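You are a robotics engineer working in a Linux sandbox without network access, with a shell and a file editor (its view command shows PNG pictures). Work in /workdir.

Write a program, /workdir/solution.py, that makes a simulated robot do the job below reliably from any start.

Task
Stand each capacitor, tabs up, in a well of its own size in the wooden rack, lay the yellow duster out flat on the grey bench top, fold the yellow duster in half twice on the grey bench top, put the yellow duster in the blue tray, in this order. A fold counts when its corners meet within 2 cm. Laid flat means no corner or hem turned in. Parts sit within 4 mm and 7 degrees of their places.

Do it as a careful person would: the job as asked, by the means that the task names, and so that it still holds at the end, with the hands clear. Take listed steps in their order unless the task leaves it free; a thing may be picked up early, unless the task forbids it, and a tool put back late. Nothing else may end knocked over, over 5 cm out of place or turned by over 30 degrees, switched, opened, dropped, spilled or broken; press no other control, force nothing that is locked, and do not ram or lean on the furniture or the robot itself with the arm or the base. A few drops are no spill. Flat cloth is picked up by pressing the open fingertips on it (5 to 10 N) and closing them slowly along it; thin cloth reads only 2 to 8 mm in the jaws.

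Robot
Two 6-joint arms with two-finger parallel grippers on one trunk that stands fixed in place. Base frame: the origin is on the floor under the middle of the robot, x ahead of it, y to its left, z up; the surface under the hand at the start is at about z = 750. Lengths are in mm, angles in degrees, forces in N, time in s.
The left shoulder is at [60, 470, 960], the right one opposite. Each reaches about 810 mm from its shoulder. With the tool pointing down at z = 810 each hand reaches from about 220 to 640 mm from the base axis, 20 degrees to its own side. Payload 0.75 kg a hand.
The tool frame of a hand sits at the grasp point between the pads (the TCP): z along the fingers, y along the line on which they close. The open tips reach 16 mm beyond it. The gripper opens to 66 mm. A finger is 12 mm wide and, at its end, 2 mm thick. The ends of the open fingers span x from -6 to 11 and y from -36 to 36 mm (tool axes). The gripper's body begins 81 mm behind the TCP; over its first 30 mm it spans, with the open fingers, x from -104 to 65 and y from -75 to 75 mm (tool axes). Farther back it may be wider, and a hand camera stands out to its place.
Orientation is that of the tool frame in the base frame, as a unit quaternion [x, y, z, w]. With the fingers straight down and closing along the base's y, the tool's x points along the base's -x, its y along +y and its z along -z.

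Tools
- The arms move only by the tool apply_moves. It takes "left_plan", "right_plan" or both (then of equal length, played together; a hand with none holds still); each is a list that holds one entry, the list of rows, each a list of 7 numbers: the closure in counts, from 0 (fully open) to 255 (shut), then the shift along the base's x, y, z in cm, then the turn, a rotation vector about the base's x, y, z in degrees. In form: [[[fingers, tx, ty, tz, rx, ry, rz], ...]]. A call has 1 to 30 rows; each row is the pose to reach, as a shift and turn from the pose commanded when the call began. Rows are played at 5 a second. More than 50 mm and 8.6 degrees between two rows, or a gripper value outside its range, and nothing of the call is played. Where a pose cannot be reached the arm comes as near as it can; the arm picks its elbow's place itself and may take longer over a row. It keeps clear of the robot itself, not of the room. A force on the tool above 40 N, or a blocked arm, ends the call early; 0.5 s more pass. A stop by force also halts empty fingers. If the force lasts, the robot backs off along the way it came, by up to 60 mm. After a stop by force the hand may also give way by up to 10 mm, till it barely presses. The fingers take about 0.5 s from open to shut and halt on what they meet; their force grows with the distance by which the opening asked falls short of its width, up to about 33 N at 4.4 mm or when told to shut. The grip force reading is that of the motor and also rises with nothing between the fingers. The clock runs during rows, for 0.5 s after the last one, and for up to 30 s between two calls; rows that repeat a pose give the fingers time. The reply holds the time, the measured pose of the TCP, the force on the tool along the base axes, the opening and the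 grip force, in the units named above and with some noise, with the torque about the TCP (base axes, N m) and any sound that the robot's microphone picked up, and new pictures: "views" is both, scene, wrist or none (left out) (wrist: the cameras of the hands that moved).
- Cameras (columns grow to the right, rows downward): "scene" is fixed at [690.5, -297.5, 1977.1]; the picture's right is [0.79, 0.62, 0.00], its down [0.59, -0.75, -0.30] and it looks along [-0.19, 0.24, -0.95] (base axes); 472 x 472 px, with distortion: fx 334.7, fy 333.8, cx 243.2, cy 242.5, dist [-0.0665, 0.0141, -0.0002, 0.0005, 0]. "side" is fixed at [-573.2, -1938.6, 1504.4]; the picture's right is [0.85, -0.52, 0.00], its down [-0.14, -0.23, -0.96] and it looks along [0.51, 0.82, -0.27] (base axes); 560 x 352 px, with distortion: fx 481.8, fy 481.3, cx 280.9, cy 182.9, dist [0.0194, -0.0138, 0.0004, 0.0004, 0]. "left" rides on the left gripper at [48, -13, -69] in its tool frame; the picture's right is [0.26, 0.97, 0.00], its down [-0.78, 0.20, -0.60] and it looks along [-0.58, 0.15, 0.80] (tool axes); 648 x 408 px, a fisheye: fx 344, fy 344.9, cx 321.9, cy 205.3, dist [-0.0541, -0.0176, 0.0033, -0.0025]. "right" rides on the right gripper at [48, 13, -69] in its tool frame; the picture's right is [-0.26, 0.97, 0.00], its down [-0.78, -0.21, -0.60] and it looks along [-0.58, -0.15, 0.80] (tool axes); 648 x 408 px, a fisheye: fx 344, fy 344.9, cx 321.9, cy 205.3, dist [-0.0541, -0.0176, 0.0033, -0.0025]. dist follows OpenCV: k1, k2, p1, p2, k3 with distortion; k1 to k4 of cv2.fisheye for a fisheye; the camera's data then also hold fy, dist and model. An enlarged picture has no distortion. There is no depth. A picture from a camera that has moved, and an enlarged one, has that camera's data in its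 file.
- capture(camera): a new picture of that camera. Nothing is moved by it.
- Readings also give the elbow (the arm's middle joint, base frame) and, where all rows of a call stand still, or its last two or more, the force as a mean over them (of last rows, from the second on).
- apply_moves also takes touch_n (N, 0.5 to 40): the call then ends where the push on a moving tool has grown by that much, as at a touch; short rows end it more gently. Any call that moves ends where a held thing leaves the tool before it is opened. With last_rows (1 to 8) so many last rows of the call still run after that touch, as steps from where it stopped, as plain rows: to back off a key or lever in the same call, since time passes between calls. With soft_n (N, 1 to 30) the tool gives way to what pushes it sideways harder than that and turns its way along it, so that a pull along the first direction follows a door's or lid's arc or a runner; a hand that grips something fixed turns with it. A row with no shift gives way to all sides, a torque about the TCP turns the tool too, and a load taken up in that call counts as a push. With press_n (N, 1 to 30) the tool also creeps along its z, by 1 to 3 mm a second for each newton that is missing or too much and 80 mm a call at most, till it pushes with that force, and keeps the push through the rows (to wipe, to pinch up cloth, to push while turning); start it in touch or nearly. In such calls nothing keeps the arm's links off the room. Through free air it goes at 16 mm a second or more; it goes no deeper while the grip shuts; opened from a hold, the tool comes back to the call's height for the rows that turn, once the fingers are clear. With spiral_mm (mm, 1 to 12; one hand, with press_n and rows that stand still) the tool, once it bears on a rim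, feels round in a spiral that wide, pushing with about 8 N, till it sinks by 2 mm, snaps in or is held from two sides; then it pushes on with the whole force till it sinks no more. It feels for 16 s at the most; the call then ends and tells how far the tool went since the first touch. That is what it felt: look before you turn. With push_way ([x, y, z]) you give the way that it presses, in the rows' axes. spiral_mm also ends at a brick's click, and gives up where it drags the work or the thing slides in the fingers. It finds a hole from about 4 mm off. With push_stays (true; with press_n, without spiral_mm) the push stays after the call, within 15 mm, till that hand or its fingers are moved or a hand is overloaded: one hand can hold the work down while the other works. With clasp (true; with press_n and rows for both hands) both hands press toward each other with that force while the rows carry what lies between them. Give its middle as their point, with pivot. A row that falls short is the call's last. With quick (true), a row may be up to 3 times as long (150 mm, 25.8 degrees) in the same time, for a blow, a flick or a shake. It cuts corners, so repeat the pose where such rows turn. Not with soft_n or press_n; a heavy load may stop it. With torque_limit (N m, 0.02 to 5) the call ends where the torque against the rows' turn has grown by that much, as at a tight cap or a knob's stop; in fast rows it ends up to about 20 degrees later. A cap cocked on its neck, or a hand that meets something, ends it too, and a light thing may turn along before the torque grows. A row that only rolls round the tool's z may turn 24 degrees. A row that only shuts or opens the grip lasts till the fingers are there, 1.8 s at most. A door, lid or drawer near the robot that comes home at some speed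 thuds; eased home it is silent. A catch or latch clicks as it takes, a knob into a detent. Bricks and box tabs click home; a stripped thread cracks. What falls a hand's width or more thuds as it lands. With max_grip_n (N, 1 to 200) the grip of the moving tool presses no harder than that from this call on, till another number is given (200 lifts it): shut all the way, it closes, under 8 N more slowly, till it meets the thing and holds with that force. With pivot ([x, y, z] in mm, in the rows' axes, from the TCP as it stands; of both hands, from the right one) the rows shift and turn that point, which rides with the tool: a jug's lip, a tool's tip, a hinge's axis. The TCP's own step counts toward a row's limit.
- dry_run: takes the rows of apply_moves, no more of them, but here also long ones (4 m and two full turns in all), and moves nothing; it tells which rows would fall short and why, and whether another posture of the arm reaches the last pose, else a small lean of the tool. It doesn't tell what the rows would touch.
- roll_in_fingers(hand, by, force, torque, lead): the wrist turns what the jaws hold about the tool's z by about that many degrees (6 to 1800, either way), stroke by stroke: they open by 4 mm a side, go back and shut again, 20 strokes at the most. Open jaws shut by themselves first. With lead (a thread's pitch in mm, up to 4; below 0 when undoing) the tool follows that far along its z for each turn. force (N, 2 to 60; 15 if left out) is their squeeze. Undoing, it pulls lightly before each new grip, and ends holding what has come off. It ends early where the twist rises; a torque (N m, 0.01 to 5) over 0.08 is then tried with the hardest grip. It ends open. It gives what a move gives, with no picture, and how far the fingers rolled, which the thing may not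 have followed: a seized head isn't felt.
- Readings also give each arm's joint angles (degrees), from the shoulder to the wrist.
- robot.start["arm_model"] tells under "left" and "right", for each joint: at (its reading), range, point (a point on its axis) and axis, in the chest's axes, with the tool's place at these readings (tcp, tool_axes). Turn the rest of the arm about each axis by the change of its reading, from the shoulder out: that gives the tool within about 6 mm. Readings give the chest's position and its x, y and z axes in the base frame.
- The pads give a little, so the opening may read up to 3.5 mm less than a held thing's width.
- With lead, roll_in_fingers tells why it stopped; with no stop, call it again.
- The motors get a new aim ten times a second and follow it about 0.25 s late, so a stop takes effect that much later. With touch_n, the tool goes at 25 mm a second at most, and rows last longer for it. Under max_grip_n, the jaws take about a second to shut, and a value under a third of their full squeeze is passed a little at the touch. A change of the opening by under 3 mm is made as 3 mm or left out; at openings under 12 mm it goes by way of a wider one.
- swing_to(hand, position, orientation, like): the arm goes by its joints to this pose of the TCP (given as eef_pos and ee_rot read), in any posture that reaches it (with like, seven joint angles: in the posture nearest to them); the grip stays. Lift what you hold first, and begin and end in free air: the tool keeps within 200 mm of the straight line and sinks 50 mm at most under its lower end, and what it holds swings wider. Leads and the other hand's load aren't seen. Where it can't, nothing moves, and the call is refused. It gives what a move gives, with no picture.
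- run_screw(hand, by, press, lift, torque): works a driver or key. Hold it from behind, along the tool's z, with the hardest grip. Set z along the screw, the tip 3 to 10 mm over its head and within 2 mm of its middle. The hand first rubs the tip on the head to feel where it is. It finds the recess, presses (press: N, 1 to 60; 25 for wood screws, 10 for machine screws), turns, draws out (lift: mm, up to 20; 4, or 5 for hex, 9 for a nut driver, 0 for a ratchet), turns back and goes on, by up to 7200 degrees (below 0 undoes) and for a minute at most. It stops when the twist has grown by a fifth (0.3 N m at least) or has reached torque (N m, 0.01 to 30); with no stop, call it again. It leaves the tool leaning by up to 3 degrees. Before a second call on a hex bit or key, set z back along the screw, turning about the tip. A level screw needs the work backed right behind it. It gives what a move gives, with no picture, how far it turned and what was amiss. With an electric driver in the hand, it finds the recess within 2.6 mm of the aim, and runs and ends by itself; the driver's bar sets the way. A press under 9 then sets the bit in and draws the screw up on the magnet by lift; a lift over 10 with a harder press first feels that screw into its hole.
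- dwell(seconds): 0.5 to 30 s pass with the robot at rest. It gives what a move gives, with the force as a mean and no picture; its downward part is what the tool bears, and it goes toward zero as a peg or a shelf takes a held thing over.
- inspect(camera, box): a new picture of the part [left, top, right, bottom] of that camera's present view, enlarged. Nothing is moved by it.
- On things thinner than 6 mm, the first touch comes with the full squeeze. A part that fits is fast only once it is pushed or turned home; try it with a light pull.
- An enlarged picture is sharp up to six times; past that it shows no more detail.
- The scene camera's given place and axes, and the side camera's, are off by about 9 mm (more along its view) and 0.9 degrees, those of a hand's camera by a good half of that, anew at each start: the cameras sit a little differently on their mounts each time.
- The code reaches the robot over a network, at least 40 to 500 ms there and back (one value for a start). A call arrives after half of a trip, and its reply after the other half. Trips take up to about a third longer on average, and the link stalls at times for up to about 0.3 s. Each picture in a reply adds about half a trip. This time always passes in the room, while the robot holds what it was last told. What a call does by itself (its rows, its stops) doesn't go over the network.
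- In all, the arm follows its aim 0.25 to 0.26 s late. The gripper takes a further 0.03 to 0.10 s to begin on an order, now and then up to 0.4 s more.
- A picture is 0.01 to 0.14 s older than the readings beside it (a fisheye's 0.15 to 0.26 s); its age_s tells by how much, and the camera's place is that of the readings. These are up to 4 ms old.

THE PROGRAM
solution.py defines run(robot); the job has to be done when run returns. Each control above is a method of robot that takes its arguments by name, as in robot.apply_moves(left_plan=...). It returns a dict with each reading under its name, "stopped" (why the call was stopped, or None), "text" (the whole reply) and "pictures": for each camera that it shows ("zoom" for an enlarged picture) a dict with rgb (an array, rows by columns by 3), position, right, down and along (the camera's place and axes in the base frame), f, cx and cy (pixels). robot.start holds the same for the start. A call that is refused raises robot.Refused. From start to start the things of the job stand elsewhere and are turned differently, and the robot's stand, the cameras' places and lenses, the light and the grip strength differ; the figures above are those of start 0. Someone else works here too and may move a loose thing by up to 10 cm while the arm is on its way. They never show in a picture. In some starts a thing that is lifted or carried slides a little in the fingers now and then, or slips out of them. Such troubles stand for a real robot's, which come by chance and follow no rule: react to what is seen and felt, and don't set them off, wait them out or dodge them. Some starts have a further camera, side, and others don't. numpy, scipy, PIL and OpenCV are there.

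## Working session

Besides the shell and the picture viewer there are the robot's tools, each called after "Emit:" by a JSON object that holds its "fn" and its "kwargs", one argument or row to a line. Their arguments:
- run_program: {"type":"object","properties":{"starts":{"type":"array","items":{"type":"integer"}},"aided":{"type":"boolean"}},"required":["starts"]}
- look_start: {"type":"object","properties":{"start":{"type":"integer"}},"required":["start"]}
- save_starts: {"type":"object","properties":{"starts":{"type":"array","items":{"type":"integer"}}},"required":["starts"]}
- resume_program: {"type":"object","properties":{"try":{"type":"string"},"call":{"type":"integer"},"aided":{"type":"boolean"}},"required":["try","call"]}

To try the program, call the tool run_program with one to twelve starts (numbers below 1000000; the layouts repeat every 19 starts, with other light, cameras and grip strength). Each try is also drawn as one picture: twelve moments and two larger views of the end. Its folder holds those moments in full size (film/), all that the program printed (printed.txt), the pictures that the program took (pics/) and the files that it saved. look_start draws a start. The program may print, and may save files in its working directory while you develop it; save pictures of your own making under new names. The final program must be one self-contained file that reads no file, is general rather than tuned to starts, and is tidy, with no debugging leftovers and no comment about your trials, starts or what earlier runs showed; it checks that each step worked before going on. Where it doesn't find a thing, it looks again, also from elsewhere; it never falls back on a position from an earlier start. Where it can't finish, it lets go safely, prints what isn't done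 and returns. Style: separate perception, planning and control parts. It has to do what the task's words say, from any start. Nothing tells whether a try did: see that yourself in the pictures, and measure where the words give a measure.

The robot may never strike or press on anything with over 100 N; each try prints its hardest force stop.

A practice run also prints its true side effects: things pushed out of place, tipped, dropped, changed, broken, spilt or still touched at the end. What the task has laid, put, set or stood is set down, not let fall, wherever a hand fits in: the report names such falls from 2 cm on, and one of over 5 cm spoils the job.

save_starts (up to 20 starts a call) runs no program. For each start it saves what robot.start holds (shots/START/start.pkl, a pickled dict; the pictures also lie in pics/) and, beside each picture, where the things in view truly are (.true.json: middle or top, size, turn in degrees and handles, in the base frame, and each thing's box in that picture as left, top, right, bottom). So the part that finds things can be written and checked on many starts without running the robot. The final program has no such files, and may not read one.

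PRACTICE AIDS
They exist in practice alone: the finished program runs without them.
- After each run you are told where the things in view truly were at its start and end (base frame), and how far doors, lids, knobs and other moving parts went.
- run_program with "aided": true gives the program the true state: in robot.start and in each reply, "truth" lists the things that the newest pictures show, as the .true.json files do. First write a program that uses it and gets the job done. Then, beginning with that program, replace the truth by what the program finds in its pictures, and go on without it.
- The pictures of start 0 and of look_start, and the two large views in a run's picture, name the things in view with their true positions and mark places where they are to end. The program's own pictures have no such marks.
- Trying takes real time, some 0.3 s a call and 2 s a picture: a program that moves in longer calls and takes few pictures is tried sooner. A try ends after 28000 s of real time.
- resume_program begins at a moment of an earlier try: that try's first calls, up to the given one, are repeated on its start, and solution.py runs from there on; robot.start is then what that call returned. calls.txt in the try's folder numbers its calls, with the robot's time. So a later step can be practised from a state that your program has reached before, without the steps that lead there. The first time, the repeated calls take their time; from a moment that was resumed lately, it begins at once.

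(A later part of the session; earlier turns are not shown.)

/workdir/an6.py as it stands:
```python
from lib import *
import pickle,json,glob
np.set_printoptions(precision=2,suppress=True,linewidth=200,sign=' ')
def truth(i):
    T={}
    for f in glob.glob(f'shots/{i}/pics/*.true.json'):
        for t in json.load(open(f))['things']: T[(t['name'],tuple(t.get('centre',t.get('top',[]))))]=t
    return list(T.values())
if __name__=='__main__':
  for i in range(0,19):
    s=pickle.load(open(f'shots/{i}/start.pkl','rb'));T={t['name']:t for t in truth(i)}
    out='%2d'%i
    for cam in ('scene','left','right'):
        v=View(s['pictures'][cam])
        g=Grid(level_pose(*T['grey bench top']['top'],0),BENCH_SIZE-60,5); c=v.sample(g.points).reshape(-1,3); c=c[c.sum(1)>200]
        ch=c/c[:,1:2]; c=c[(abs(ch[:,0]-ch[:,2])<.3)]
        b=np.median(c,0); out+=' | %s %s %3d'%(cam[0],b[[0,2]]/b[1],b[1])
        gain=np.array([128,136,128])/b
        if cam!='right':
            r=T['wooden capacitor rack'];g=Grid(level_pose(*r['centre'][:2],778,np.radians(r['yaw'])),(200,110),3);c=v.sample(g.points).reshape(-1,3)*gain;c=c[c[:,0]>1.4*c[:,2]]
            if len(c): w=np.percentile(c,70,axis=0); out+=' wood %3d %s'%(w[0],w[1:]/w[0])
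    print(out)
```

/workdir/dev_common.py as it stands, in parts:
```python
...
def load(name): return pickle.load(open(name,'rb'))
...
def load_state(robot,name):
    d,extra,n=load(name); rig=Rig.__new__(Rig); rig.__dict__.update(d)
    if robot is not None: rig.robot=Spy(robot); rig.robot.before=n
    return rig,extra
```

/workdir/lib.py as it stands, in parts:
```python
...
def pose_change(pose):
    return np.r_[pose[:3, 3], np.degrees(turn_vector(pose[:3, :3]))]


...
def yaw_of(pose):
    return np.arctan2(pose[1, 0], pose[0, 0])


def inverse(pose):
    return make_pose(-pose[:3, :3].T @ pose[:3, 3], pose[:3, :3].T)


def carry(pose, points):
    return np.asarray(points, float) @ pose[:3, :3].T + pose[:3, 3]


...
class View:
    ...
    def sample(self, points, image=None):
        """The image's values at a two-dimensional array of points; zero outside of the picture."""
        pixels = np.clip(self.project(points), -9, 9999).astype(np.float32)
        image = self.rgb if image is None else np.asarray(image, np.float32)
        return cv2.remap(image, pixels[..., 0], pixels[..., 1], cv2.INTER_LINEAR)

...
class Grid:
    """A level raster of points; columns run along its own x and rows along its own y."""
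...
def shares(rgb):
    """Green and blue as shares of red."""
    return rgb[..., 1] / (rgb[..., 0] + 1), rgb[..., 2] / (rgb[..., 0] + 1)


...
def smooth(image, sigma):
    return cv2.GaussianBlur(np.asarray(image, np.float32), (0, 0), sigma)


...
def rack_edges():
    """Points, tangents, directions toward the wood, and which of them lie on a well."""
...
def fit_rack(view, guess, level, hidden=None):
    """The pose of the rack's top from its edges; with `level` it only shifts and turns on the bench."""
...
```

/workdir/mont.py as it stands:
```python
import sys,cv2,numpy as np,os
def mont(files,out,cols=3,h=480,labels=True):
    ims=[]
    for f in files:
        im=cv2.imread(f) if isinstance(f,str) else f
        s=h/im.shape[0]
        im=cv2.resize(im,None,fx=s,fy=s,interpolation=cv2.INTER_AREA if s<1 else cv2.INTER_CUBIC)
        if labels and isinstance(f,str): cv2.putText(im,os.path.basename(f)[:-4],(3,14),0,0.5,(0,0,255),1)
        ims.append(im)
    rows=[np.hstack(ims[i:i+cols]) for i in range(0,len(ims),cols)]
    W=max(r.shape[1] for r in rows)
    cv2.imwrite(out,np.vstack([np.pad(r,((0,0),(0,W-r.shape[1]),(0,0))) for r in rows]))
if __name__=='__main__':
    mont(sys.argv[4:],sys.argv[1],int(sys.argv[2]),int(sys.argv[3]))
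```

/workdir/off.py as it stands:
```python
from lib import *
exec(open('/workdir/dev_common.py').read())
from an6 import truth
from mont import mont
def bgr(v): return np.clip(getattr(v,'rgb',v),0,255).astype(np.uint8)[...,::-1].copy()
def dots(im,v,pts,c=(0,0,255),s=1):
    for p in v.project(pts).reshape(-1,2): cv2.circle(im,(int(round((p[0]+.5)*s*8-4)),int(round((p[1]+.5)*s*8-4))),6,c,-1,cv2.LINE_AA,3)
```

```bash
cd /workdir; for s in 0 1 7; do echo "== $s"; grep -v "^  list_cap" runs/011_start$s/printed.txt | cut -c1-170 | head -64; done
```

```text
== 0
STATE surveyed call 54 t 82.1 real 71
  next_transfer call 54 t 82.1 ('white', 2, 0.0, np.float64(-10.0))
  sight_standing call 56 t 96.6 white [ 425.   317.5  750. ] -> [ 425.5   317.99  750.12]
  look_at_hold call 61 t 106.7 white dheld [-0.78 -0.03  0.59 -0.01 -0.11  0.  ] seen True rack [ 535.62  348.65] -84.9 op 28.1
  stand_in_well call 68 t 121.5 
  next_transfer call 68 t 121.5 ('silver', 4, 0.0, np.float64(-10.0))
  sight_standing call 70 t 124.3 silver [ 404.  406.  750.] -> [ 404.94  405.56  750.08]
  look_at_hold call 76 t 137.1 silver dheld [ 0.14 -0.06  0.48 -0.07 -0.3  -0.  ] seen True rack [ 535.86  348.73] -84.9 op 33.7
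  stand_in_well call 81 t 148.4 
  next_transfer call 81 t 148.4 ('black', 6, 0.0, np.float64(0.0))
  sight_standing call 83 t 151.7 black [ 404.   476.5  750. ] -> [ 404.    476.73  749.81]
  look_at_hold call 87 t 162.9 black dheld [ 18.38   0.38   0.62   0.31 -15.58   0.  ] seen True rack [ 536.31  348.67] -84.9 op 38.0
  stand_in_well TROUBLE the left arm does not reach [ 582.  266.  857.] call 87 t 162.9
Looking again: the left arm does not reach [ 582.  266.  857.].
  scout call 103 t 192.3 
  next_transfer call 103 t 192.3 ('black', 6, 0.0, np.float64(-10.0))
  sight_standing call 105 t 198.2 black [ 429.5  278.5  750. ] -> [ 429.91  279.54  749.87]
  look_at_hold call 110 t 209.3 black dheld [ 18.21   0.3    0.89   0.25 -15.25   0.  ] seen True rack [ 536.37  348.83] -84.9 op 38.0
  stand_in_well TROUBLE the left arm does not reach [ 584.  265.  856.] call 110 t 209.3
Looking again: the left arm does not reach [ 584.  265.  856.].
  scout call 126 t 239.3 
  next_transfer call 126 t 239.3 ('black', 6, 0.0, np.float64(-10.0))
  sight_standing call 128 t 244.9 black [ 429.5  278.5  750. ] -> [ 429.14  279.16  749.85]
  look_at_hold call 134 t 257.2 black dheld [ 18.26   0.36   0.74   0.26 -14.82   0.  ] seen True rack [ 535.98  348.79] -84.9 op 38.0
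  stand_in_well TROUBLE the left arm does not reach [ 581.  265.  855.] call 134 t 257.2
Looking again: the left arm does not reach [ 581.  265.  855.].
  scout call 150 t 287.0 
  next_transfer call 150 t 287.0 ('black', 6, 0.0, np.float64(-10.0))
  sight_standing call 152 t 292.4 black [ 428.  280.  750.] -> [ 428.14  280.46  749.81]
  look_at_hold call 158 t 303.9 black dheld [ 19.05   0.3   -0.05   0.1  -14.98   0.  ] seen True rack [ 536.    348.84] -84.9 op 38.0
  stand_in_well TROUBLE the left arm does not reach [ 582.  265.  855.] call 158 t 303.9
Looking again: the left arm does not reach [ 582.  265.  855.].
  scout call 174 t 334.1 
  next_transfer call 174 t 334.1 ('black', 6, 0.0, np.float64(-10.0))
  sight_standing call 176 t 339.5 black [ 429.5  280.   750. ] -> [ 429.62  280.2   749.87]
  look_at_hold call 181 t 350.1 black dheld [ 17.73   0.16   0.24  -0.05 -14.69  -0.  ] seen True rack [ 536.4   348.73] -84.9 op 38.0
  stand_in_well TROUBLE the left arm does not reach [ 583.  265.  855.] call 181 t 350.1
Looking again: the left arm does not reach [ 583.  265.  855.].
  scout call 197 t 379.4 
  next_transfer call 197 t 379.4 ('black', 6, 0.0, np.float64(-10.0))
  sight_standing call 199 t 384.8 black [ 428.  280.  750.] -> [ 427.68  279.79  749.81]
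  look_at_hold call 203 t 393.4 black dheld [ 18.04   0.1    0.96   0.04 -15.09   0.  ] seen True rack [ 536.2   348.91] -84.9 op 38.0
  stand_in_well TROUBLE the left arm does not reach [ 583.  265.  856.] call 203 t 393.4
Looking again: the left arm does not reach [ 583.  265.  856.].
  scout call 219 t 423.3 
  next_transfer call 219 t 423.3 ('black', 6, 0.0, np.float64(-10.0))
  sight_standing call 221 t 429.1 black [ 428.   281.5  750. ] -> [ 427.53  280.82  749.8 ]
  look_at_hold call 226 t 439.1 black dheld [ 17.06   0.22   0.12   0.07 -14.31   0.  ] seen True rack [ 536.25  349.14] -84.9 op 38.0
  stand_in_well TROUBLE the left arm does not reach [ 583.  265.  855.] call 226 t 439.1
Looking again: the left arm does not reach [ 583.  265.  855.].
  scout call 242 t 468.6 
  next_transfer call 242 t 468.6 ('black', 6, 0.0, np.float64(-10.0))
  sight_standing call 244 t 474.0 black [ 429.5  280.   750. ] -> [ 428.71  279.48  749.78]
  look_at_hold call 248 t 482.8 black dheld [ 18.2    0.18   1.36   0.06 -15.13   0.  ] seen True rack [ 535.93  348.91] -84.9 op 38.0
  stand_in_well TROUBLE the left arm does not reach [ 582.  265.  854.] call 248 t 482.8
Looking again: the left arm does not reach [ 582.  265.  854.].
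  scout call 264 t 512.2 
  next_transfer call 264 t 512.2 ('black', 6, 0.0, np.float64(-10.0))
  sight_standing call 266 t 517.6 black [ 428.   281.5  750. ] -> [ 427.94  281.31  749.88]
  look_at_hold call 272 t 529.3 black dheld [ 18.73   0.31  -0.31   0.1  -14.78   0.  ] seen True rack [ 536.18  349.01] -84.9 op 38.0
  stand_in_well TROUBLE the left arm does not reach [ 581.  265.  854.] call 272 t 529.3
Looking again: the left arm does not reach [ 581.  265.  854.].
  scout call 288 t 558.6 
  next_transfer call 288 t 558.6 ('black', 6, 0.0, np.float64(-10.0))
== 1
STATE surveyed call 54 t 60.6 real 61
  next_transfer call 54 t 60.6 ('blue', 0, 0.0, np.float64(-10.0))
  sight_standing call 56 t 72.5 blue [ 381.5  292.   750. ] -> [ 382.02  292.98  749.81]
  look_at_hold call 60 t 80.6 blue dheld [ 0.59  0.14  0.51 -0.03 -0.34  0.  ] seen True rack [ 529.53  318.13] -85.8 op 23.6
  stand_in_well call 67 t 92.2 
  next_transfer call 67 t 92.2 ('silver', 4, 0.0, np.float64(-10.0))
  sight_standing call 69 t 95.0 silver [ 389.   386.5  750. ] -> [ 389.87  386.41  750.06]
  look_at_hold call 74 t 103.9 silver dheld [ 0.63  0.02  0.61 -0.01 -0.4   0.  ] seen True rack [ 529.98  318.03] -85.8 op 33.8
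  stand_in_well call 79 t 113.0 
  next_transfer call 79 t 113.0 ('white', 2, 0.0, np.float64(-20.0))
  sight_standing call 81 t 115.7 white [ 404.  190.  750.] -> [ 404.21  190.41  750.07]
  look_at_hold call 85 t 124.2 white dheld [ 0.44  0.34  0.58  0.36 -0.54  0.  ] seen True rack [ 529.58  317.99] -85.8 op 28.7
  stand_in_well call 90 t 133.4 
  next_transfer call 90 t 133.4 ('black', 6, 0.0, np.float64(-20.0))
  sight_standing call 92 t 136.5 black [ 314.   314.5  750. ] -> [ 314.07  314.44  749.71]
  look_at_hold call 96 t 144.7 black dheld [ 0.93  0.49 -0.09  0.3  -0.23  0.  ] seen True rack [ 530.26  318.  ] -85.9 op 38.9
  stand_in_well call 102 t 155.8 
  next_transfer call 102 t 155.8 ('black', 7, 0.0, np.float64(0.0))
  sight_standing call 104 t 159.3 black [ 506.   548.5  750. ] -> [ 504.99  546.95  749.81]
  look_at_hold call 109 t 169.4 black dheld [-0.32  0.24 -0.04 -0.3   1.05 -0.  ] seen True rack [ 529.87  317.94] -86.0 op 37.9
  stand_in_well call 115 t 179.8 
  next_transfer call 115 t 179.8 ('blue', 1, 0.0, np.float64(-10.0))
  sight_standing call 117 t 183.1 blue [ 318.5  418.   750. ] -> [ 318.73  417.98  749.86]
  look_at_hold call 122 t 192.3 blue dheld [ 0.61  0.1   0.27  0.   -0.45  0.  ] seen True rack [ 529.49  317.81] -85.9 op 23.1
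  stand_in_well call 129 t 203.9 
  next_transfer call 129 t 203.9 ('white', 3, 0.0, np.float64(0.0))
  sight_standing call 131 t 207.1 white [ 338.  499.  750.] -> [ 338.14  499.78  749.98]
  look_at_hold call 135 t 215.3 white dheld [-0.14  0.3   0.56  0.32 -0.37  0.  ] seen True rack [ 529.49  317.73] -85.8 op 28.1
  stand_in_well call 141 t 225.3 
  next_transfer call 141 t 225.3 ('silver', 5, 36.0, np.float64(50.0))
  sight_standing call 143 t 229.2 silver [ 356.   572.5  750. ] -> [ 355.21  573.46  750.25]
  look_at_hold call 147 t 238.8 silver dheld [-3.09 -0.46  6.69 -0.29  3.86 -0.21] seen False rack [ 529.49  317.73] -85.8 op 33.3
  look_at_hold call 149 t 241.5 silver dheld [ 4.91  0.9  -5.04  0.66 -5.49  0.5 ] seen False rack [ 529.49  317.73] -85.8 op 33.3
  look_at_hold call 151 t 244.1 silver dheld [-0.26  0.22  0.01  0.23  0.25  0.16] seen False rack [ 529.49  317.73] -85.8 op 33.3
  look_at_hold call 153 t 246.7 silver dheld [ 0.32  0.13 -0.09  0.1  -0.11  0.07] seen False rack [ 529.49  317.73] -85.8 op 33.3
  find_rack_again TROUBLE the rack is not to be seen call 153 t 246.7
  stand_in_well TROUBLE the rack is not to be seen call 153 t 246.7
Looking again: the rack is not to be seen.
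  scout call 169 t 270.4 
  next_transfer call 169 t 270.4 ('silver', 5, 0.0, np.float64(-10.0))
  sight_standing call 171 t 275.4 silver [ 368.   299.5  750. ] -> [ 368.2   299.7   750.06]
  look_at_hold call 175 t 282.2 silver dheld [ 0.91 -0.01  0.62  0.03 -0.66 -0.  ] seen False rack [ 528.61  318.04] -85.7 op 33.7
  look_at_hold call 177 t 284.6 silver dheld [ 0.46  0.03  0.35  0.14 -1.01 -0.  ] seen False rack [ 528.61  318.04] -85.7 op 33.7
  look_at_hold call 179 t 287.3 silver dheld [-0.2  -0.08  0.42  0.04 -0.1  -0.  ] seen False rack [ 528.61  318.04] -85.7 op 33.7
  look_at_hold call 181 t 289.9 silver dheld [ 0.01  0.07  0.17  0.11 -0.11 -0.  ] seen False rack [ 528.61  318.04] -85.7 op 33.7
  find_rack_again TROUBLE the rack is not to be seen call 181 t 289.9
  stand_in_well TROUBLE the rack is not to be seen call 181 t 289.9
Looking again: the rack is not to be seen.
  scout call 197 t 313.5 
  next_transfer call 197 t 313.5 ('silver', 5, 0.0, np.float64(-10.0))
  sight_standing call 199 t 318.5 silver [ 368.  301.  750.] -> [ 367.75  301.    750.07]
  look_at_hold call 203 t 325.4 silver dheld [ 0.89  0.03  0.88  0.12 -1.41  0.  ] seen False rack [ 529.16  318.12] -85.8 op 33.7
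  look_at_hold call 205 t 328.0 silver dheld [ 0.42  0.14  0.35  0.22 -0.54 -0.  ] seen False rack [ 529.16  318.12] -85.8 op 33.7
  look_at_hold call 207 t 330.6 silver dheld [-0.23 -0.01  0.29  0.06  0.04 -0.  ] seen False rack [ 529.16  318.12] -85.8 op 33.7
  look_at_hold call 209 t 333.1 silver dheld [ 0.04  0.05  0.18  0.07 -0.14 -0.  ] seen False rack [ 529.16  318.12] -85.8 op 33.7
  find_rack_again TROUBLE the rack is not to be seen call 209 t 333.1
  stand_in_well TROUBLE the rack is not to be seen call 209 t 333.1
Looking again: the rack is not to be seen.
  scout call 225 t 356.8 
  next_transfer call 225 t 356.8 ('silver', 5, 0.0, np.float64(-10.0))
  sight_standing call 227 t 361.5 silver [ 368.  301.  750.] -> [ 367.66  300.5   750.05]
  look_at_hold call 231 t 368.3 silver dheld [ 0.56  0.06  0.53  0.07 -0.79  0.  ] seen False rack [ 529.08  318.04] -85.7 op 33.7
  look_at_hold call 233 t 370.7 silver dheld [ 0.39  0.09  0.35  0.18 -0.92 -0.  ] seen False rack [ 529.08  318.04] -85.7 op 33.7
  look_at_hold call 235 t 373.3 silver dheld [-0.23 -0.06  0.41  0.02 -0.06 -0.  ] seen False rack [ 529.08  318.04] -85.7 op 33.7
== 7
STATE surveyed call 54 t 59.2 real 60
  next_transfer call 54 t 59.2 ('white', 2, 0.0, np.float64(-10.0))
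  sight_standing call 56 t 77.5 white [ 443.   395.5  750. ] -> [ 443.04  395.78  750.18]
  look_at_hold call 62 t 87.9 white dheld [-0.16  0.    0.85  0.06 -0.31 -0.  ] seen True rack [ 578.7   346.06] -114.7 op 28.3
  stand_in_well call 69 t 99.5 
  next_transfer call 69 t 99.5 ('black', 6, 0.0, np.float64(0.0))
  sight_standing call 71 t 102.1 black [ 522.5  526.   750. ] -> [ 521.5   526.8   749.94]
  look_at_hold call 76 t 111.4 black dheld [-0.33 -0.26  0.   -0.89  0.74  0.  ] seen False rack [ 578.7   346.06] -114.7 op 38.0
  look_at_hold call 78 t 114.0 black dheld [ 0.06 -0.11 -0.11 -0.28  0.04 -0.  ] seen False rack [ 578.7   346.06] -114.7 op 38.0
  look_at_hold call 80 t 116.5 black dheld [ 0.09  0.17 -0.26  0.05  0.01  0.  ] seen False rack [ 578.7   346.06] -114.7 op 38.0
  look_at_hold call 82 t 119.0 black dheld [ 0.14  0.16 -0.12  0.07 -0.05  0.  ] seen False rack [ 578.7   346.06] -114.7 op 38.0
  find_rack_again TROUBLE the rack is not to be seen call 82 t 119.0
  stand_in_well TROUBLE the rack is not to be seen call 82 t 119.0
Looking again: the rack is not to be seen.
  scout call 98 t 141.7 
  next_transfer call 98 t 141.7 ('black', 6, 0.0, np.float64(-10.0))
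  sight_standing call 100 t 146.3 black [ 426.5  298.   750. ] -> [ 424.97  299.25  749.82]
  look_at_hold call 106 t 155.9 black dheld [-0.22  0.34  0.22 -0.11  0.22  0.  ] seen True rack [ 577.83  346.15] -114.9 op 38.0
  stand_in_well call 112 t 166.3 
  next_transfer call 112 t 166.3 ('silver', 4, 0.0, np.float64(0.0))
  sight_standing call 114 t 170.1 silver [ 357.5  508.   750. ] -> [ 357.08  508.49  750.09]
  look_at_hold call 118 t 178.6 silver dheld [ 0.02  0.56  0.48  0.24 -0.34 -0.  ] seen True rack [ 578.16  344.19] -114.7 op 32.9
  look_at_hold call 126 t 189.2 silver dheld [-0.17  0.02  0.18  0.03  0.04 -0.  ] seen True rack [ 579.08  346.19] -114.7 op 32.9
  stand_in_well call 133 t 200.9 
  next_transfer call 133 t 200.9 ('blue', 0, 20.0, np.float64(120.0))
  sight_standing call 135 t 207.0 blue [ 299.  481.  750.] -> [ 296.42  483.33  749.76]
  look_at_hold call 140 t 218.2 blue dheld [-0.68  0.   -0.47 -0.21  0.05 -0.08] seen False rack [ 579.08  346.19] -114.7 op 23.1
  look_at_hold call 142 t 220.8 blue dheld [-0.01 -0.08  0.07 -0.04 -0.13 -0.02] seen True rack [ 578.24  346.03] -114.7 op 23.1
  find_rack_again call 142 t 220.8 
  look_at_hold call 144 t 224.0 blue dheld [-0.07  0.12 -0.03  0.11  0.1   0.04] seen False rack [ 578.24  346.03] -114.7 op 23.1
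  stand_in_well call 150 t 234.2 
  next_transfer call 150 t 234.2 None
  scout call 160 t 247.7 
  next_transfer call 160 t 247.7 ('white', 3, 0.0, np.float64(-20.0))
  sight_standing call 162 t 252.4 white [ 389.  217.  750.] -> [ 388.91  217.84  750.04]
  look_at_hold call 167 t 261.1 white dheld [-0.58 -0.08  0.62 -0.07 -0.32 -0.  ] seen True rack [ 578.66  346.22] -114.2 op 27.9
  stand_in_well call 173 t 271.0 
  next_transfer call 173 t 271.0 ('silver', 5, 0.0, np.float64(-10.0))
  sight_standing call 175 t 274.1 silver [ 317.  331.  750.] -> [ 316.23  331.05  750.05]
  look_at_hold call 179 t 281.4 silver dheld [ 0.44 -0.23  0.74 -0.07 -1.16  0.  ] seen False rack [ 578.66  346.22] -114.2 op 33.7
  look_at_hold call 181 t 283.8 silver dheld [ 0.38  0.27  0.26  0.33 -0.52 -0.01] seen False rack [ 578.66  346.22] -114.2 op 33.7
  look_at_hold call 183 t 286.3 silver dheld [-0.23  0.01  0.17  0.07  0.12 -0.  ] seen False rack [ 578.66  346.22] -114.2 op 33.7
  look_at_hold call 185 t 288.8 silver dheld [-0.    0.04  0.09  0.05 -0.04 -0.  ] seen False rack [ 578.66  346.22] -114.2 op 33.7
  find_rack_again TROUBLE the rack is not to be seen call 185 t 288.8
  stand_in_well TROUBLE the rack is not to be seen call 185 t 288.8
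Looking again: the rack is not to be seen.
  scout call 201 t 311.5 
  next_transfer call 201 t 311.5 ('silver', 5, 0.0, np.float64(-10.0))
  sight_standing call 203 t 316.9 silver [ 405.5  340.   750. ] -> [ 405.71  340.12  750.16]
  look_at_hold call 209 t 326.5 silver dheld [-0.26 -0.02  0.58 -0.04 -0.45  0.  ] seen True rack [ 578.09  345.82] -114.5 op 33.7
  stand_in_well call 216 t 338.1 
  next_transfer call 216 t 338.1 None
  scout call 226 t 350.5 
  next_transfer call 226 t 350.5 ('blue', 1, 0.0, np.float64(0.0))
  sight_standing call 228 t 355.8 blue [ 302.   386.5  750. ] -> [ 303.66  386.05  749.82]
  look_at_hold call 232 t 364.1 blue dheld [-1.64 -0.21  1.11 -0.09 -1.01 -0.  ] seen False rack [ 578.02  345.16] -114.6 op 23.0
  look_at_hold call 234 t 367.4 blue dheld [ 0.04  0.2  -0.08  0.21 -0.03 -0.  ] seen True rack [ 578.65  345.27] -114.8 op 23.0
  find_rack_again call 234 t 367.4 
  look_at_hold call 236 t 370.5 blue dheld [ 1.36  0.08 -3.   -0.07 -2.01  0.01] seen False rack [ 578.65  345.27] -114.8 op 22.9
  stand_in_well call 244 t 383.1 
  next_transfer call 244 t 383.1 ('black', 7, 0.0, np.float64(-20.0))
  sight_standing call 246 t 386.7 black [ 323.  205.  750.] -> [ 321.42  204.8   749.77]
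  look_at_hold call 250 t 394.0 black dheld [ 17.09   0.06  -1.15   0.05 -13.02   0.  ] seen False rack [ 578.65  345.27] -114.8 op 38.4
  look_at_hold call 252 t 397.3 black dheld [ 0.03  0.09  0.44  0.1   0.02 -0.02] seen False rack [ 578.65  345.27] -114.8 op 38.4
```

```bash
cd /workdir && cat > an18.py <<'E'
from off import *
rig,E=load_state(None,'runs/011_start1/racked.pkl'); room=E['room']
L=load('runs/011_start1/looks.pkl')
print(len(L))
ims=[]
for i in (3,7,8,11,12,14):
    v,k,tool,held,r,tr=L[i]
    im=bgr(v); dots(im,v,carry(room.rack,rack_edges()[0])[::2],(0,0,255)); ims.append(im)
mont(ims,'v/a.png',2,408)
E
python3 an18.py; ls runs/011_start7 runs/011_start0 runs/011_start4; ls runs/011_start4/pics | wc -l
```

```text
47
runs/011_start0:
calls.txt
film
film.png
pics
printed.txt
solution.py
surveyed.pkl

runs/011_start4:
calls.txt
film
film.png
pics
printed.txt
solution.py

runs/011_start7:
calls.txt
film
film.png
pics
printed.txt
solution.py
surveyed.pkl
202
```

View /workdir/v/a.png

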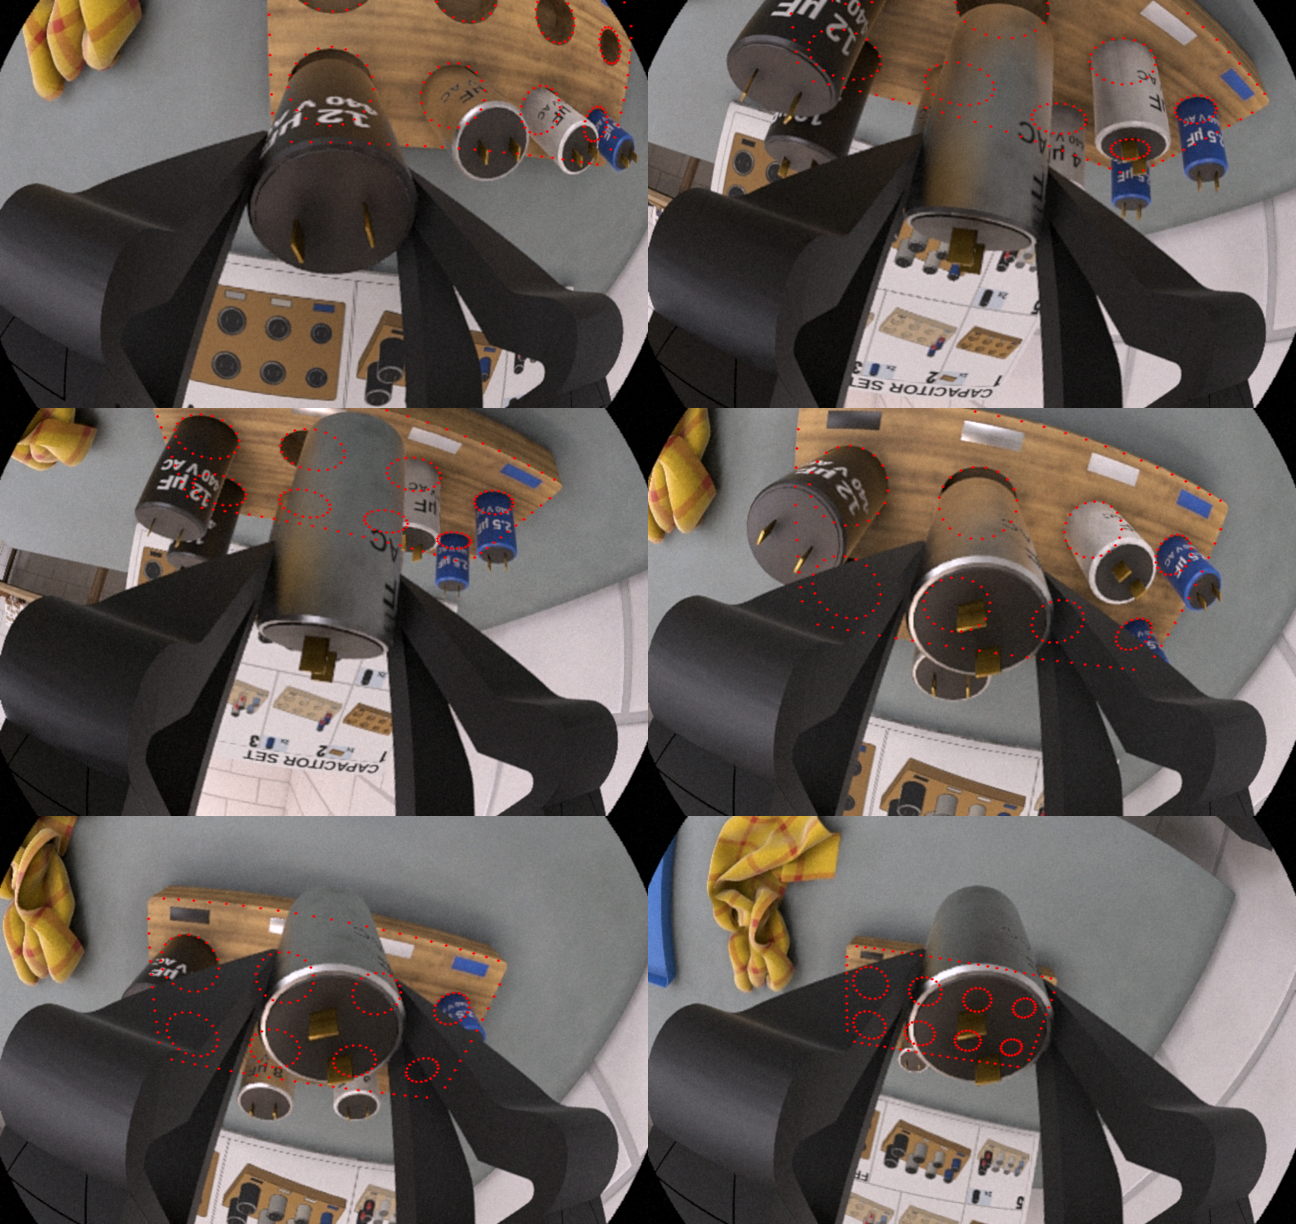

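```bash
cd /workdir && cat > an19.py <<'E'
from off import *
ims=[]
for run in ('011_start1','011_start0','011_start7'):
    rig,E=load_state(None,f'runs/{run}/surveyed.pkl'); room=E['room']; views=E['views']
    g=Grid(room.rack,(250,150),0.25)
    v=views[6]
    s=fit_rack(v,room.rack,False)
    g=Grid(s.pose,(250,150),0.25)
    im=v.sample(g.points); ims.append(bgr(im))
    gr,bl=shares(smooth(im,1))
    m=((bl>0.75)|(im.mean(-1)<60))&(g.local[...,1]<-43)&(g.local[...,1]>-62)&(np.abs(g.local[...,0])<110)
    n,lab,st,c=cv2.connectedComponentsWithStats(m.astype(np.uint8))
    for i in range(1,n):
        if st[i,4]>1000:
            p=g.local[lab==i]; print(run,p.mean(0)[:2],np.sqrt(12)*p.std(0)[:2],np.median(im[lab==i],0))
mont(ims,'v/a.png',1,400)
E
python3 an19.py; ls runs/011_start4/pics/*.png | head -40 | tr '\n' ' '; python3 mont.py v/b.png 5 250 $(ls runs/011_start4/pics/*.png | head -35)
```

```text
011_start1 [ 41.37 -53.5 ] [ 146.93   17.88] [ 0.  0.  0.]
011_start1 [-87.52 -55.63] [ 27.22  10.37] [  78.5   102.2   164.96]
011_start0 [-87.5 -55.6] [ 27.11  10.43] [  81.63  105.84  169.98]
011_start0 [-33.38 -55.57] [ 25.91   9.29] [ 262.03  242.96  241.53]
011_start0 [ 25.43 -55.7 ] [ 25.39   9.24] [ 203.75  186.2   181.6 ]
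011_start0 [ 86.85 -55.68] [ 22.96   6.2 ] [ 82.31  74.27  72.17]
011_start7 [ 82.76 -53.16] [ 55.75  18.59] [ 0.  0.  0.]
011_start7 [-87.43 -55.54] [ 27.29  10.45] [  79.81   96.31  154.25]
011_start7 [-33.31 -55.58] [ 25.85   9.33] [ 247.    229.07  227.48]
011_start7 [ 25.25 -55.54] [ 25.51   8.71] [ 166.75  154.21  151.32]
runs/011_start4/pics/000_left.png runs/011_start4/pics/000_right.png runs/011_start4/pics/000_scene.png runs/011_start4/pics/000_side.png runs/011_start4/pics/001_scene.png runs/011_start4/pics/002_scene.png runs/011_start4/pics/003_zoom.png runs/011_start4/pics/008_left.png runs/011_start4/pics/009_zoom.png runs/011_start4/pics/011_left.png runs/011_start4/pics/012_zoom.png runs/011_start4/pics/015_left.png runs/011_start4/pics/016_zoom.png runs/011_start4/pics/018_left.png runs/011_start4/pics/019_zoom.png runs/011_start4/pics/022_left.png runs/011_start4/pics/024_left.png runs/011_start4/pics/027_left.png runs/011_start4/pics/029_left.png runs/011_start4/pics/032_left.png runs/011_start4/pics/034_left.png runs/011_start4/pics/037_right.png runs/011_start4/pics/038_zoom.png runs/011_start4/pics/040_right.png runs/011_start4/pics/041_zoom.png runs/011_start4/pics/044_right.png runs/011_start4/pics/045_zoom.png runs/011_start4/pics/047_right.png runs/011_start4/pics/048_zoom.png runs/011_start4/pics/051_right.png runs/011_start4/pics/052_zoom.png runs/011_start4/pics/054_right.png runs/011_start4/pics/055_zoom.png runs/011_start4/pics/058_right.png runs/011_start4/pics/059_zoom.png runs/011_start4/pics/061_scene.png runs/011_start4/pics/062_zoom.png runs/011_start4/pics/063_scene.png runs/011_start4/pics/064_zoom.png runs/011_start4/pics/066_left.png 
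```

View /workdir/v/a.png

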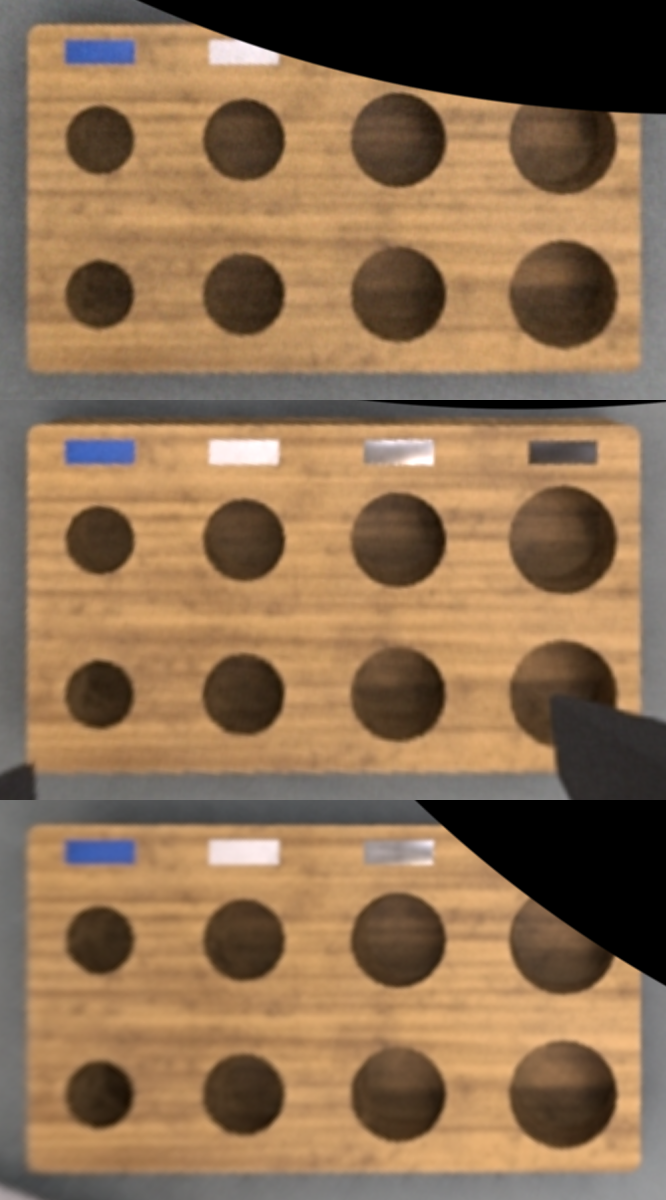

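View /workdir/v/b.png

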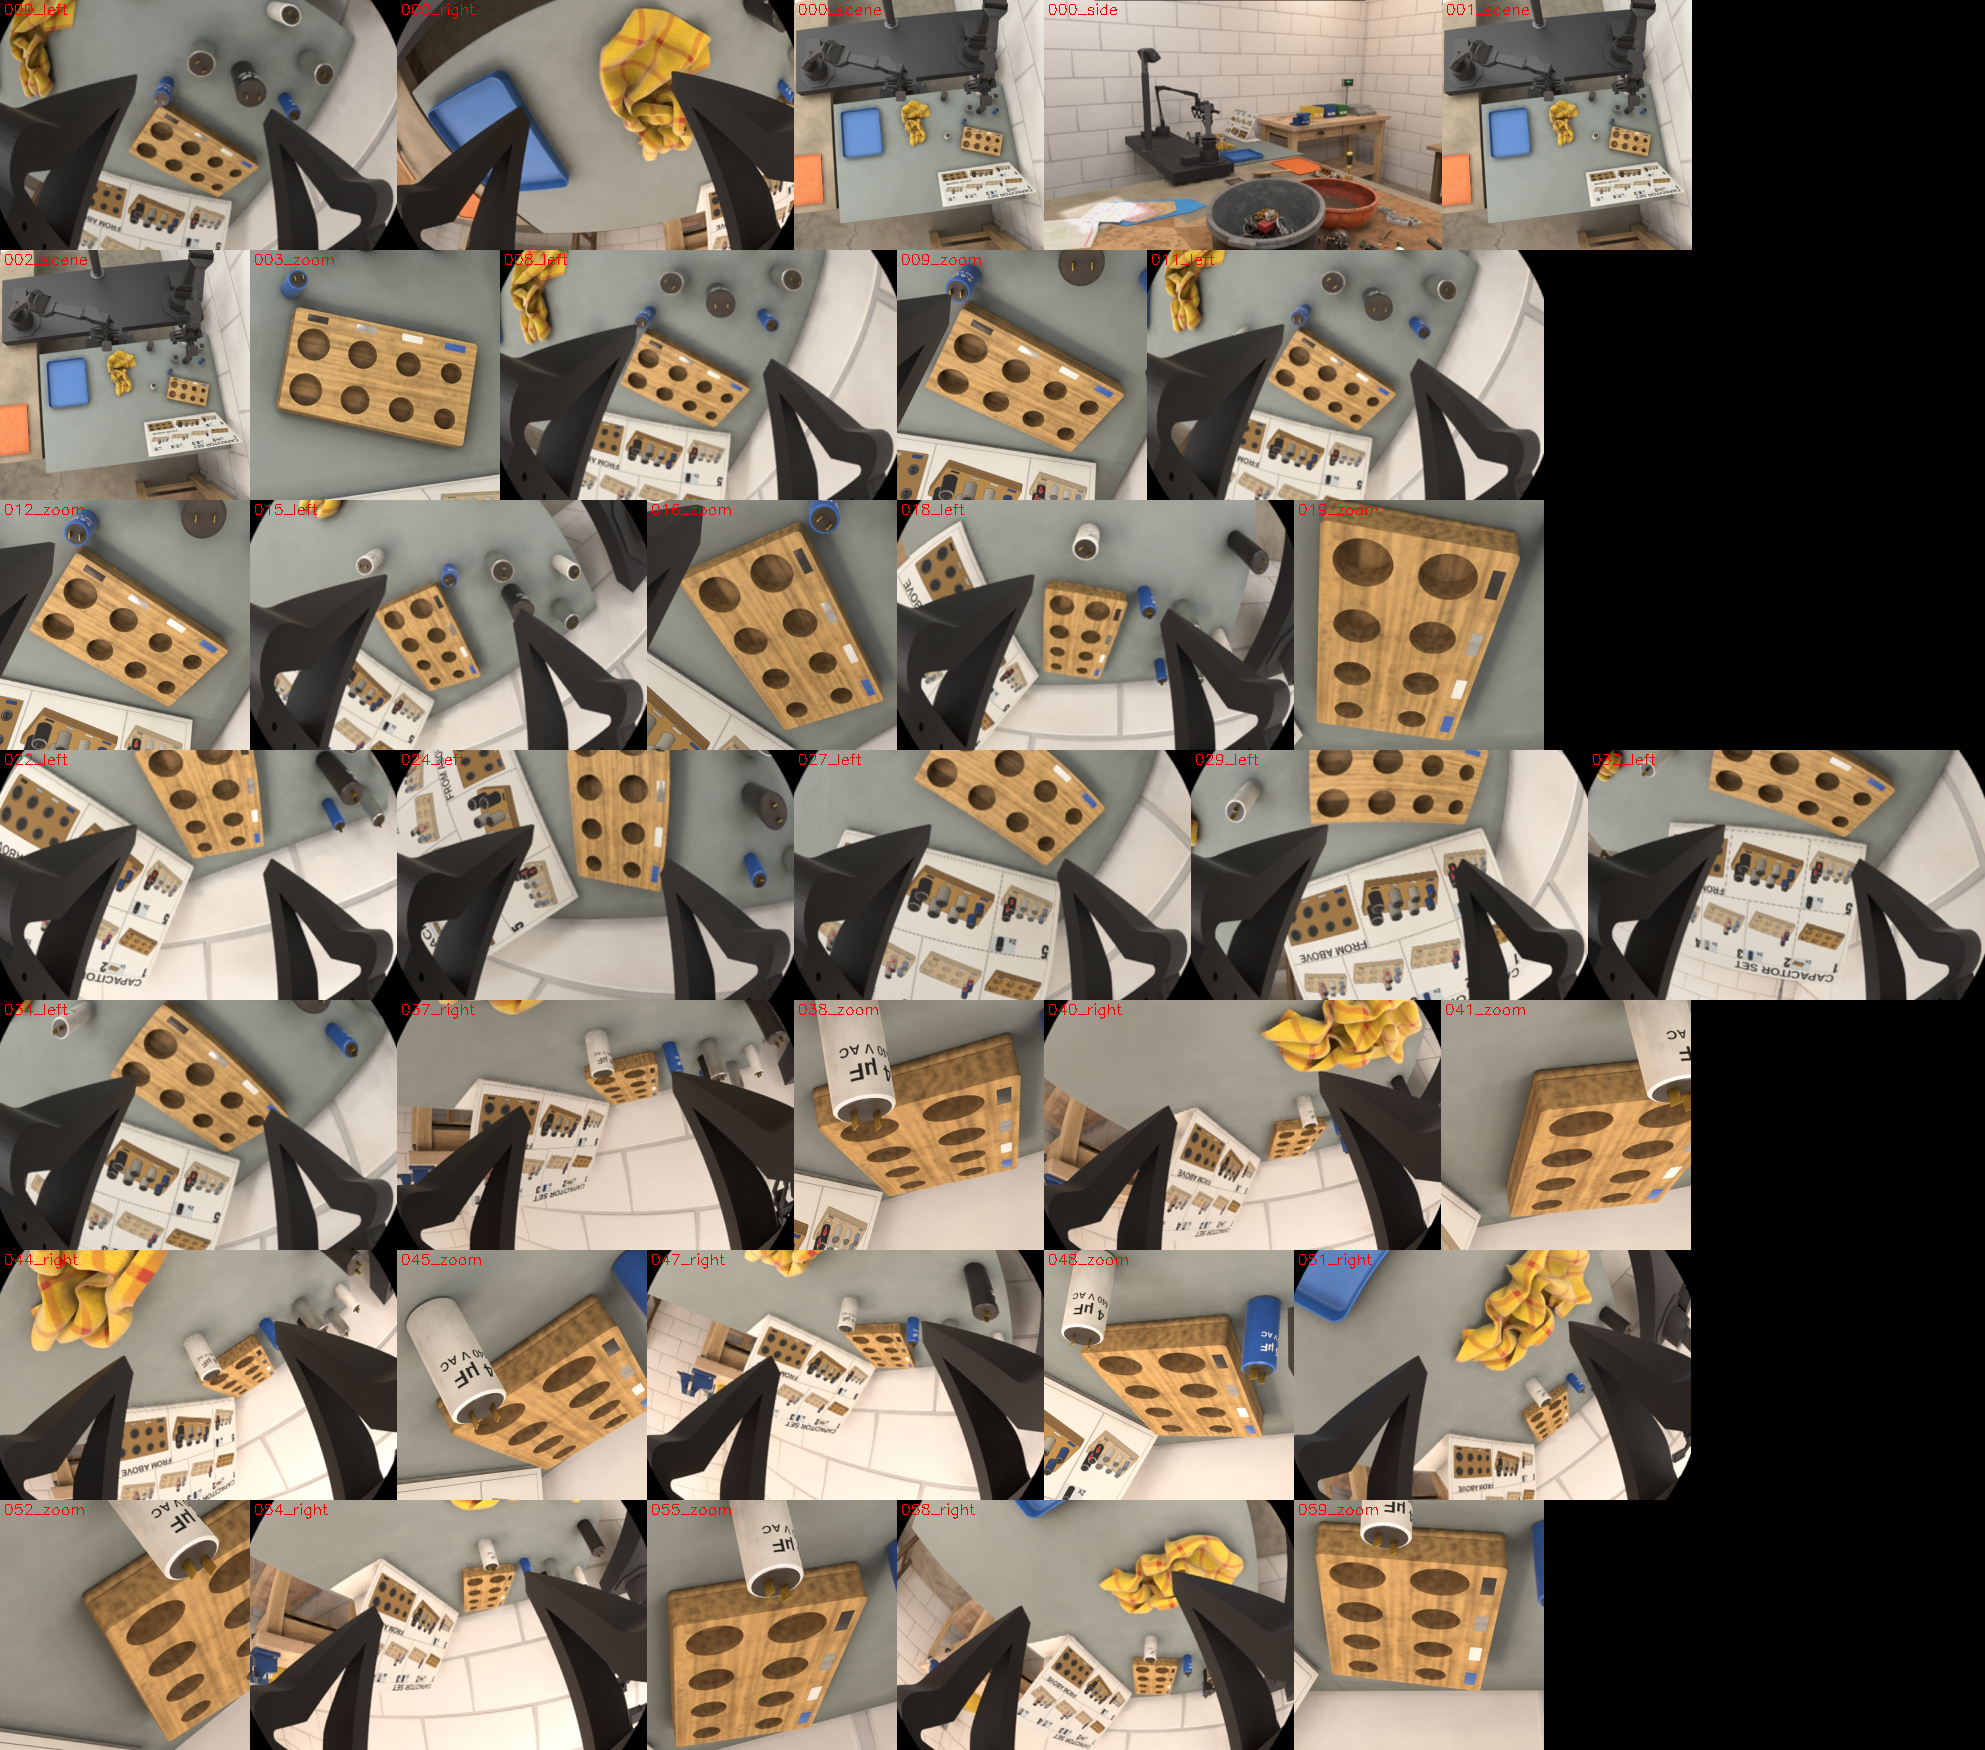

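```bash
cd /workdir && cat runs/011_start7/pics/008_left.json; echo; cat runs/011_start7/pics/009_zoom.json; echo; head -20 runs/011_start7/calls.txt; cat > an20.py <<'E'
from off import *
import json,glob,sys
def pic(f):
    d=json.load(open(f[:-4]+'.json')); d=d.get('camera',d); d['rgb']=cv2.imread(f)[...,::-1]; return d
E
python3 - <<'E'
import pickle
s=pickle.load(open('/workdir/shots/7/start.pkl','rb'))
print({k:(v if k not in('pictures','arm_model','text') else '...') for k,v in s.items()}.keys())
print({k:v for k,v in s['pictures']['scene'].items() if k!='rgb'})
E
```

```text
{"position": [319.9, 433.5, 1104.7], "right": [0.1777, 0.984, 0.0123], "down": [0.8145, -0.154, 0.5594], "along": [0.5523, -0.0893, -0.8288], "f": 344.0, "cx": 321.9, "cy": 205.3, "fy": 344.9, "dist": [-0.0541, -0.0176, 0.0033, -0.0025], "model": "fisheye", "age_s": 0.219}
{"position": [319.9, 433.5, 1104.7], "right": [0.1777, 0.984, 0.0123], "down": [0.8146, -0.154, 0.5593], "along": [0.5523, -0.0893, -0.8289], "f": 889.2, "cx": 395.2, "cy": 250.3, "age_s": 0.23}
1 0.1 s capture
2 2.1 s capture
3 2.4 s inspect
4 3.6 s swing_to
5 4.5 s swing_to
6 8.8 s apply_moves
7 8.9 s capture
8 9.1 s inspect
9 11.3 s apply_moves
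10 11.4 s capture
11 11.6 s inspect
12 14.1 s apply_moves
13 14.2 s capture
14 14.4 s inspect
15 17.2 s apply_moves
16 17.3 s capture
17 17.5 s inspect
18 19.9 s apply_moves
19 20.1 s capture
20 22.7 s apply_moves
dict_keys(['stopped', 'text', 't', 'left_eef_pos', 'left_ee_rot', 'left_wrist_force', 'left_wrist_torque', 'left_gripper_width', 'left_gripper_force', 'left_joint angles', 'left_elbow', 'right_eef_pos', 'right_ee_rot', 'right_wrist_force', 'right_wrist_torque', 'right_gripper_width', 'right_gripper_force', 'right_joint angles', 'right_elbow', 'chest position', 'chest axes', 'pictures', 'arm_model'])
{'position': array([ 742.4, -247.9, 1956.1]), 'right': array([0.8339, 0.5519, 0.    ]), 'down': array([ 0.5341, -0.8071, -0.2516]), 'along': array([-0.1389,  0.2098, -0.9678]), 'f': 376.2, 'cx': 243.2, 'cy': 242.5, 'fy': 375.3, 'dist': array([-0.0665,  0.0141, -0.0002,  0.0005,  0.    ]), 'model': 'radial', 'age_s': 0.11}
```

```bash
cd /workdir && cat > an20.py <<'E'
from off import *
import json,glob,sys,pickle
def pic(f):
    d=json.load(open(f[:-4]+'.json')); d['rgb']=cv2.imread(f)[...,::-1]; return d
def survey_pics(run):
    fs=sorted(glob.glob(f'runs/{run}/pics/*.png')); out=[]
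    for f in fs:
        n=int(f.split('/')[-1][:3]); nm=f.split('_')[-1][:-4]
        if n==0: continue
        out.append((n,nm,f))
    return out
if __name__=='__main__':
  for run in ('011_start7','011_start1','011_start0'):
    rig,E=load_state(None,f'runs/{run}/surveyed.pkl'); room=E['room']
    print(run,'scene',pose_change(inverse(rig.scene_given)@rig.scene_pose))
    for a in rig.arms:
        e=a.model.errors; print(a.side,'off',e[:6],'sag',e[6:12],'base',e[12:18],'seat',e[18:24],e[24:])
    t=truth(int(run.split('start')[1])); print(room.rack[:2,3],np.degrees(yaw_of(room.rack)), room.bench[:2,3], room.tray[:2,3],np.degrees(yaw_of(room.tray)))
E
python3 an20.py;  python3 mont.py v/b.png 6 230 $(ls runs/011_start7/pics/*.png | head -40|tail -36)
```

```text
011_start7 scene [-54.73   3.82 -24.29   0.43   2.27   3.12]
left off [ 4.29  0.3  -0.47 -2.9  -0.16  2.59] sag [ 0.   -0.01  0.02  0.   -0.08 -0.  ] base [-0.73 -1.83 -0.79  0.25 -0.16 -0.  ] seat [-8.56 -2.53 11.4   0.04  0.43 -0.14] [ 1.79 -0.32  0.26]
right off [ 2.86  1.45 -4.31 -0.33 -1.66 11.13] sag [ 0.   -0.04 -0.03  0.01 -0.    0.  ] base [ 1.58  2.56 -0.66 -2.24  0.01  0.  ] seat [-2.45  0.38 -1.    0.33  1.38  0.58] [-1.47 -0.89  1.01]
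[ 577.61  345.33] -114.86531008655145 [ 561.   90.] [ 407.91 -270.46] -3.379375891817636
011_start1 scene [-2.35 -7.88 10.78 -0.45  0.24 -0.19]
left off [-1.21  0.21 -0.25  3.14 -2.11 -0.64] sag [-0.   -0.01  0.02 -0.13  0.01  0.  ] base [-0.12  0.81 -0.01 -0.09 -0.16  0.  ] seat [ 1.37 -2.2   0.93 -0.16 -0.44 -0.42] [ 0.06  0.72  0.08]
right off [-0.87  0.34  0.02  2.34 -2.24  0.25] sag [-0.   -0.   -0.03 -0.04  0.04 -0.  ] base [-0.08 -0.82  0.82  0.08 -0.26  0.  ] seat [-1.35 -0.42  1.37 -0.02  0.06  0.15] [ 1.07  0.77 -0.15]
[ 529.61  317.75] -85.82483336058935 [ 603.  108.] [ 460.69 -248.45] -0.028738330687268176
011_start0 scene [ 6.44  3.37 10.5  -0.08  0.86 -1.17]
left off [ 0.4  -0.57 -0.34 -3.05  0.63  0.33] sag [ 0.   -0.01  0.03 -0.02 -0.    0.  ] base [ 0.1  -1.56 -0.29  0.23  0.66 -0.  ] seat [ 4.18  4.58 -7.61  0.15  0.14  0.32] [ 0.39 -0.7   0.07]
right off [ 0.63  0.05 -0.02 -0.7  -1.91 -1.68] sag [-0.   -0.   -0.01  0.    0.   -0.  ] base [-0.23  1.5   0.4  -0.05  0.04  0.  ] seat [ 4.49  2.08 -7.44 -0.54 -0.02  0.08] [ 0.29 -0.31  0.27]
[ 535.7   348.24] -84.912844595183 [ 603.  120.] [ 456.06 -241.94] 0.32379138042779204
```

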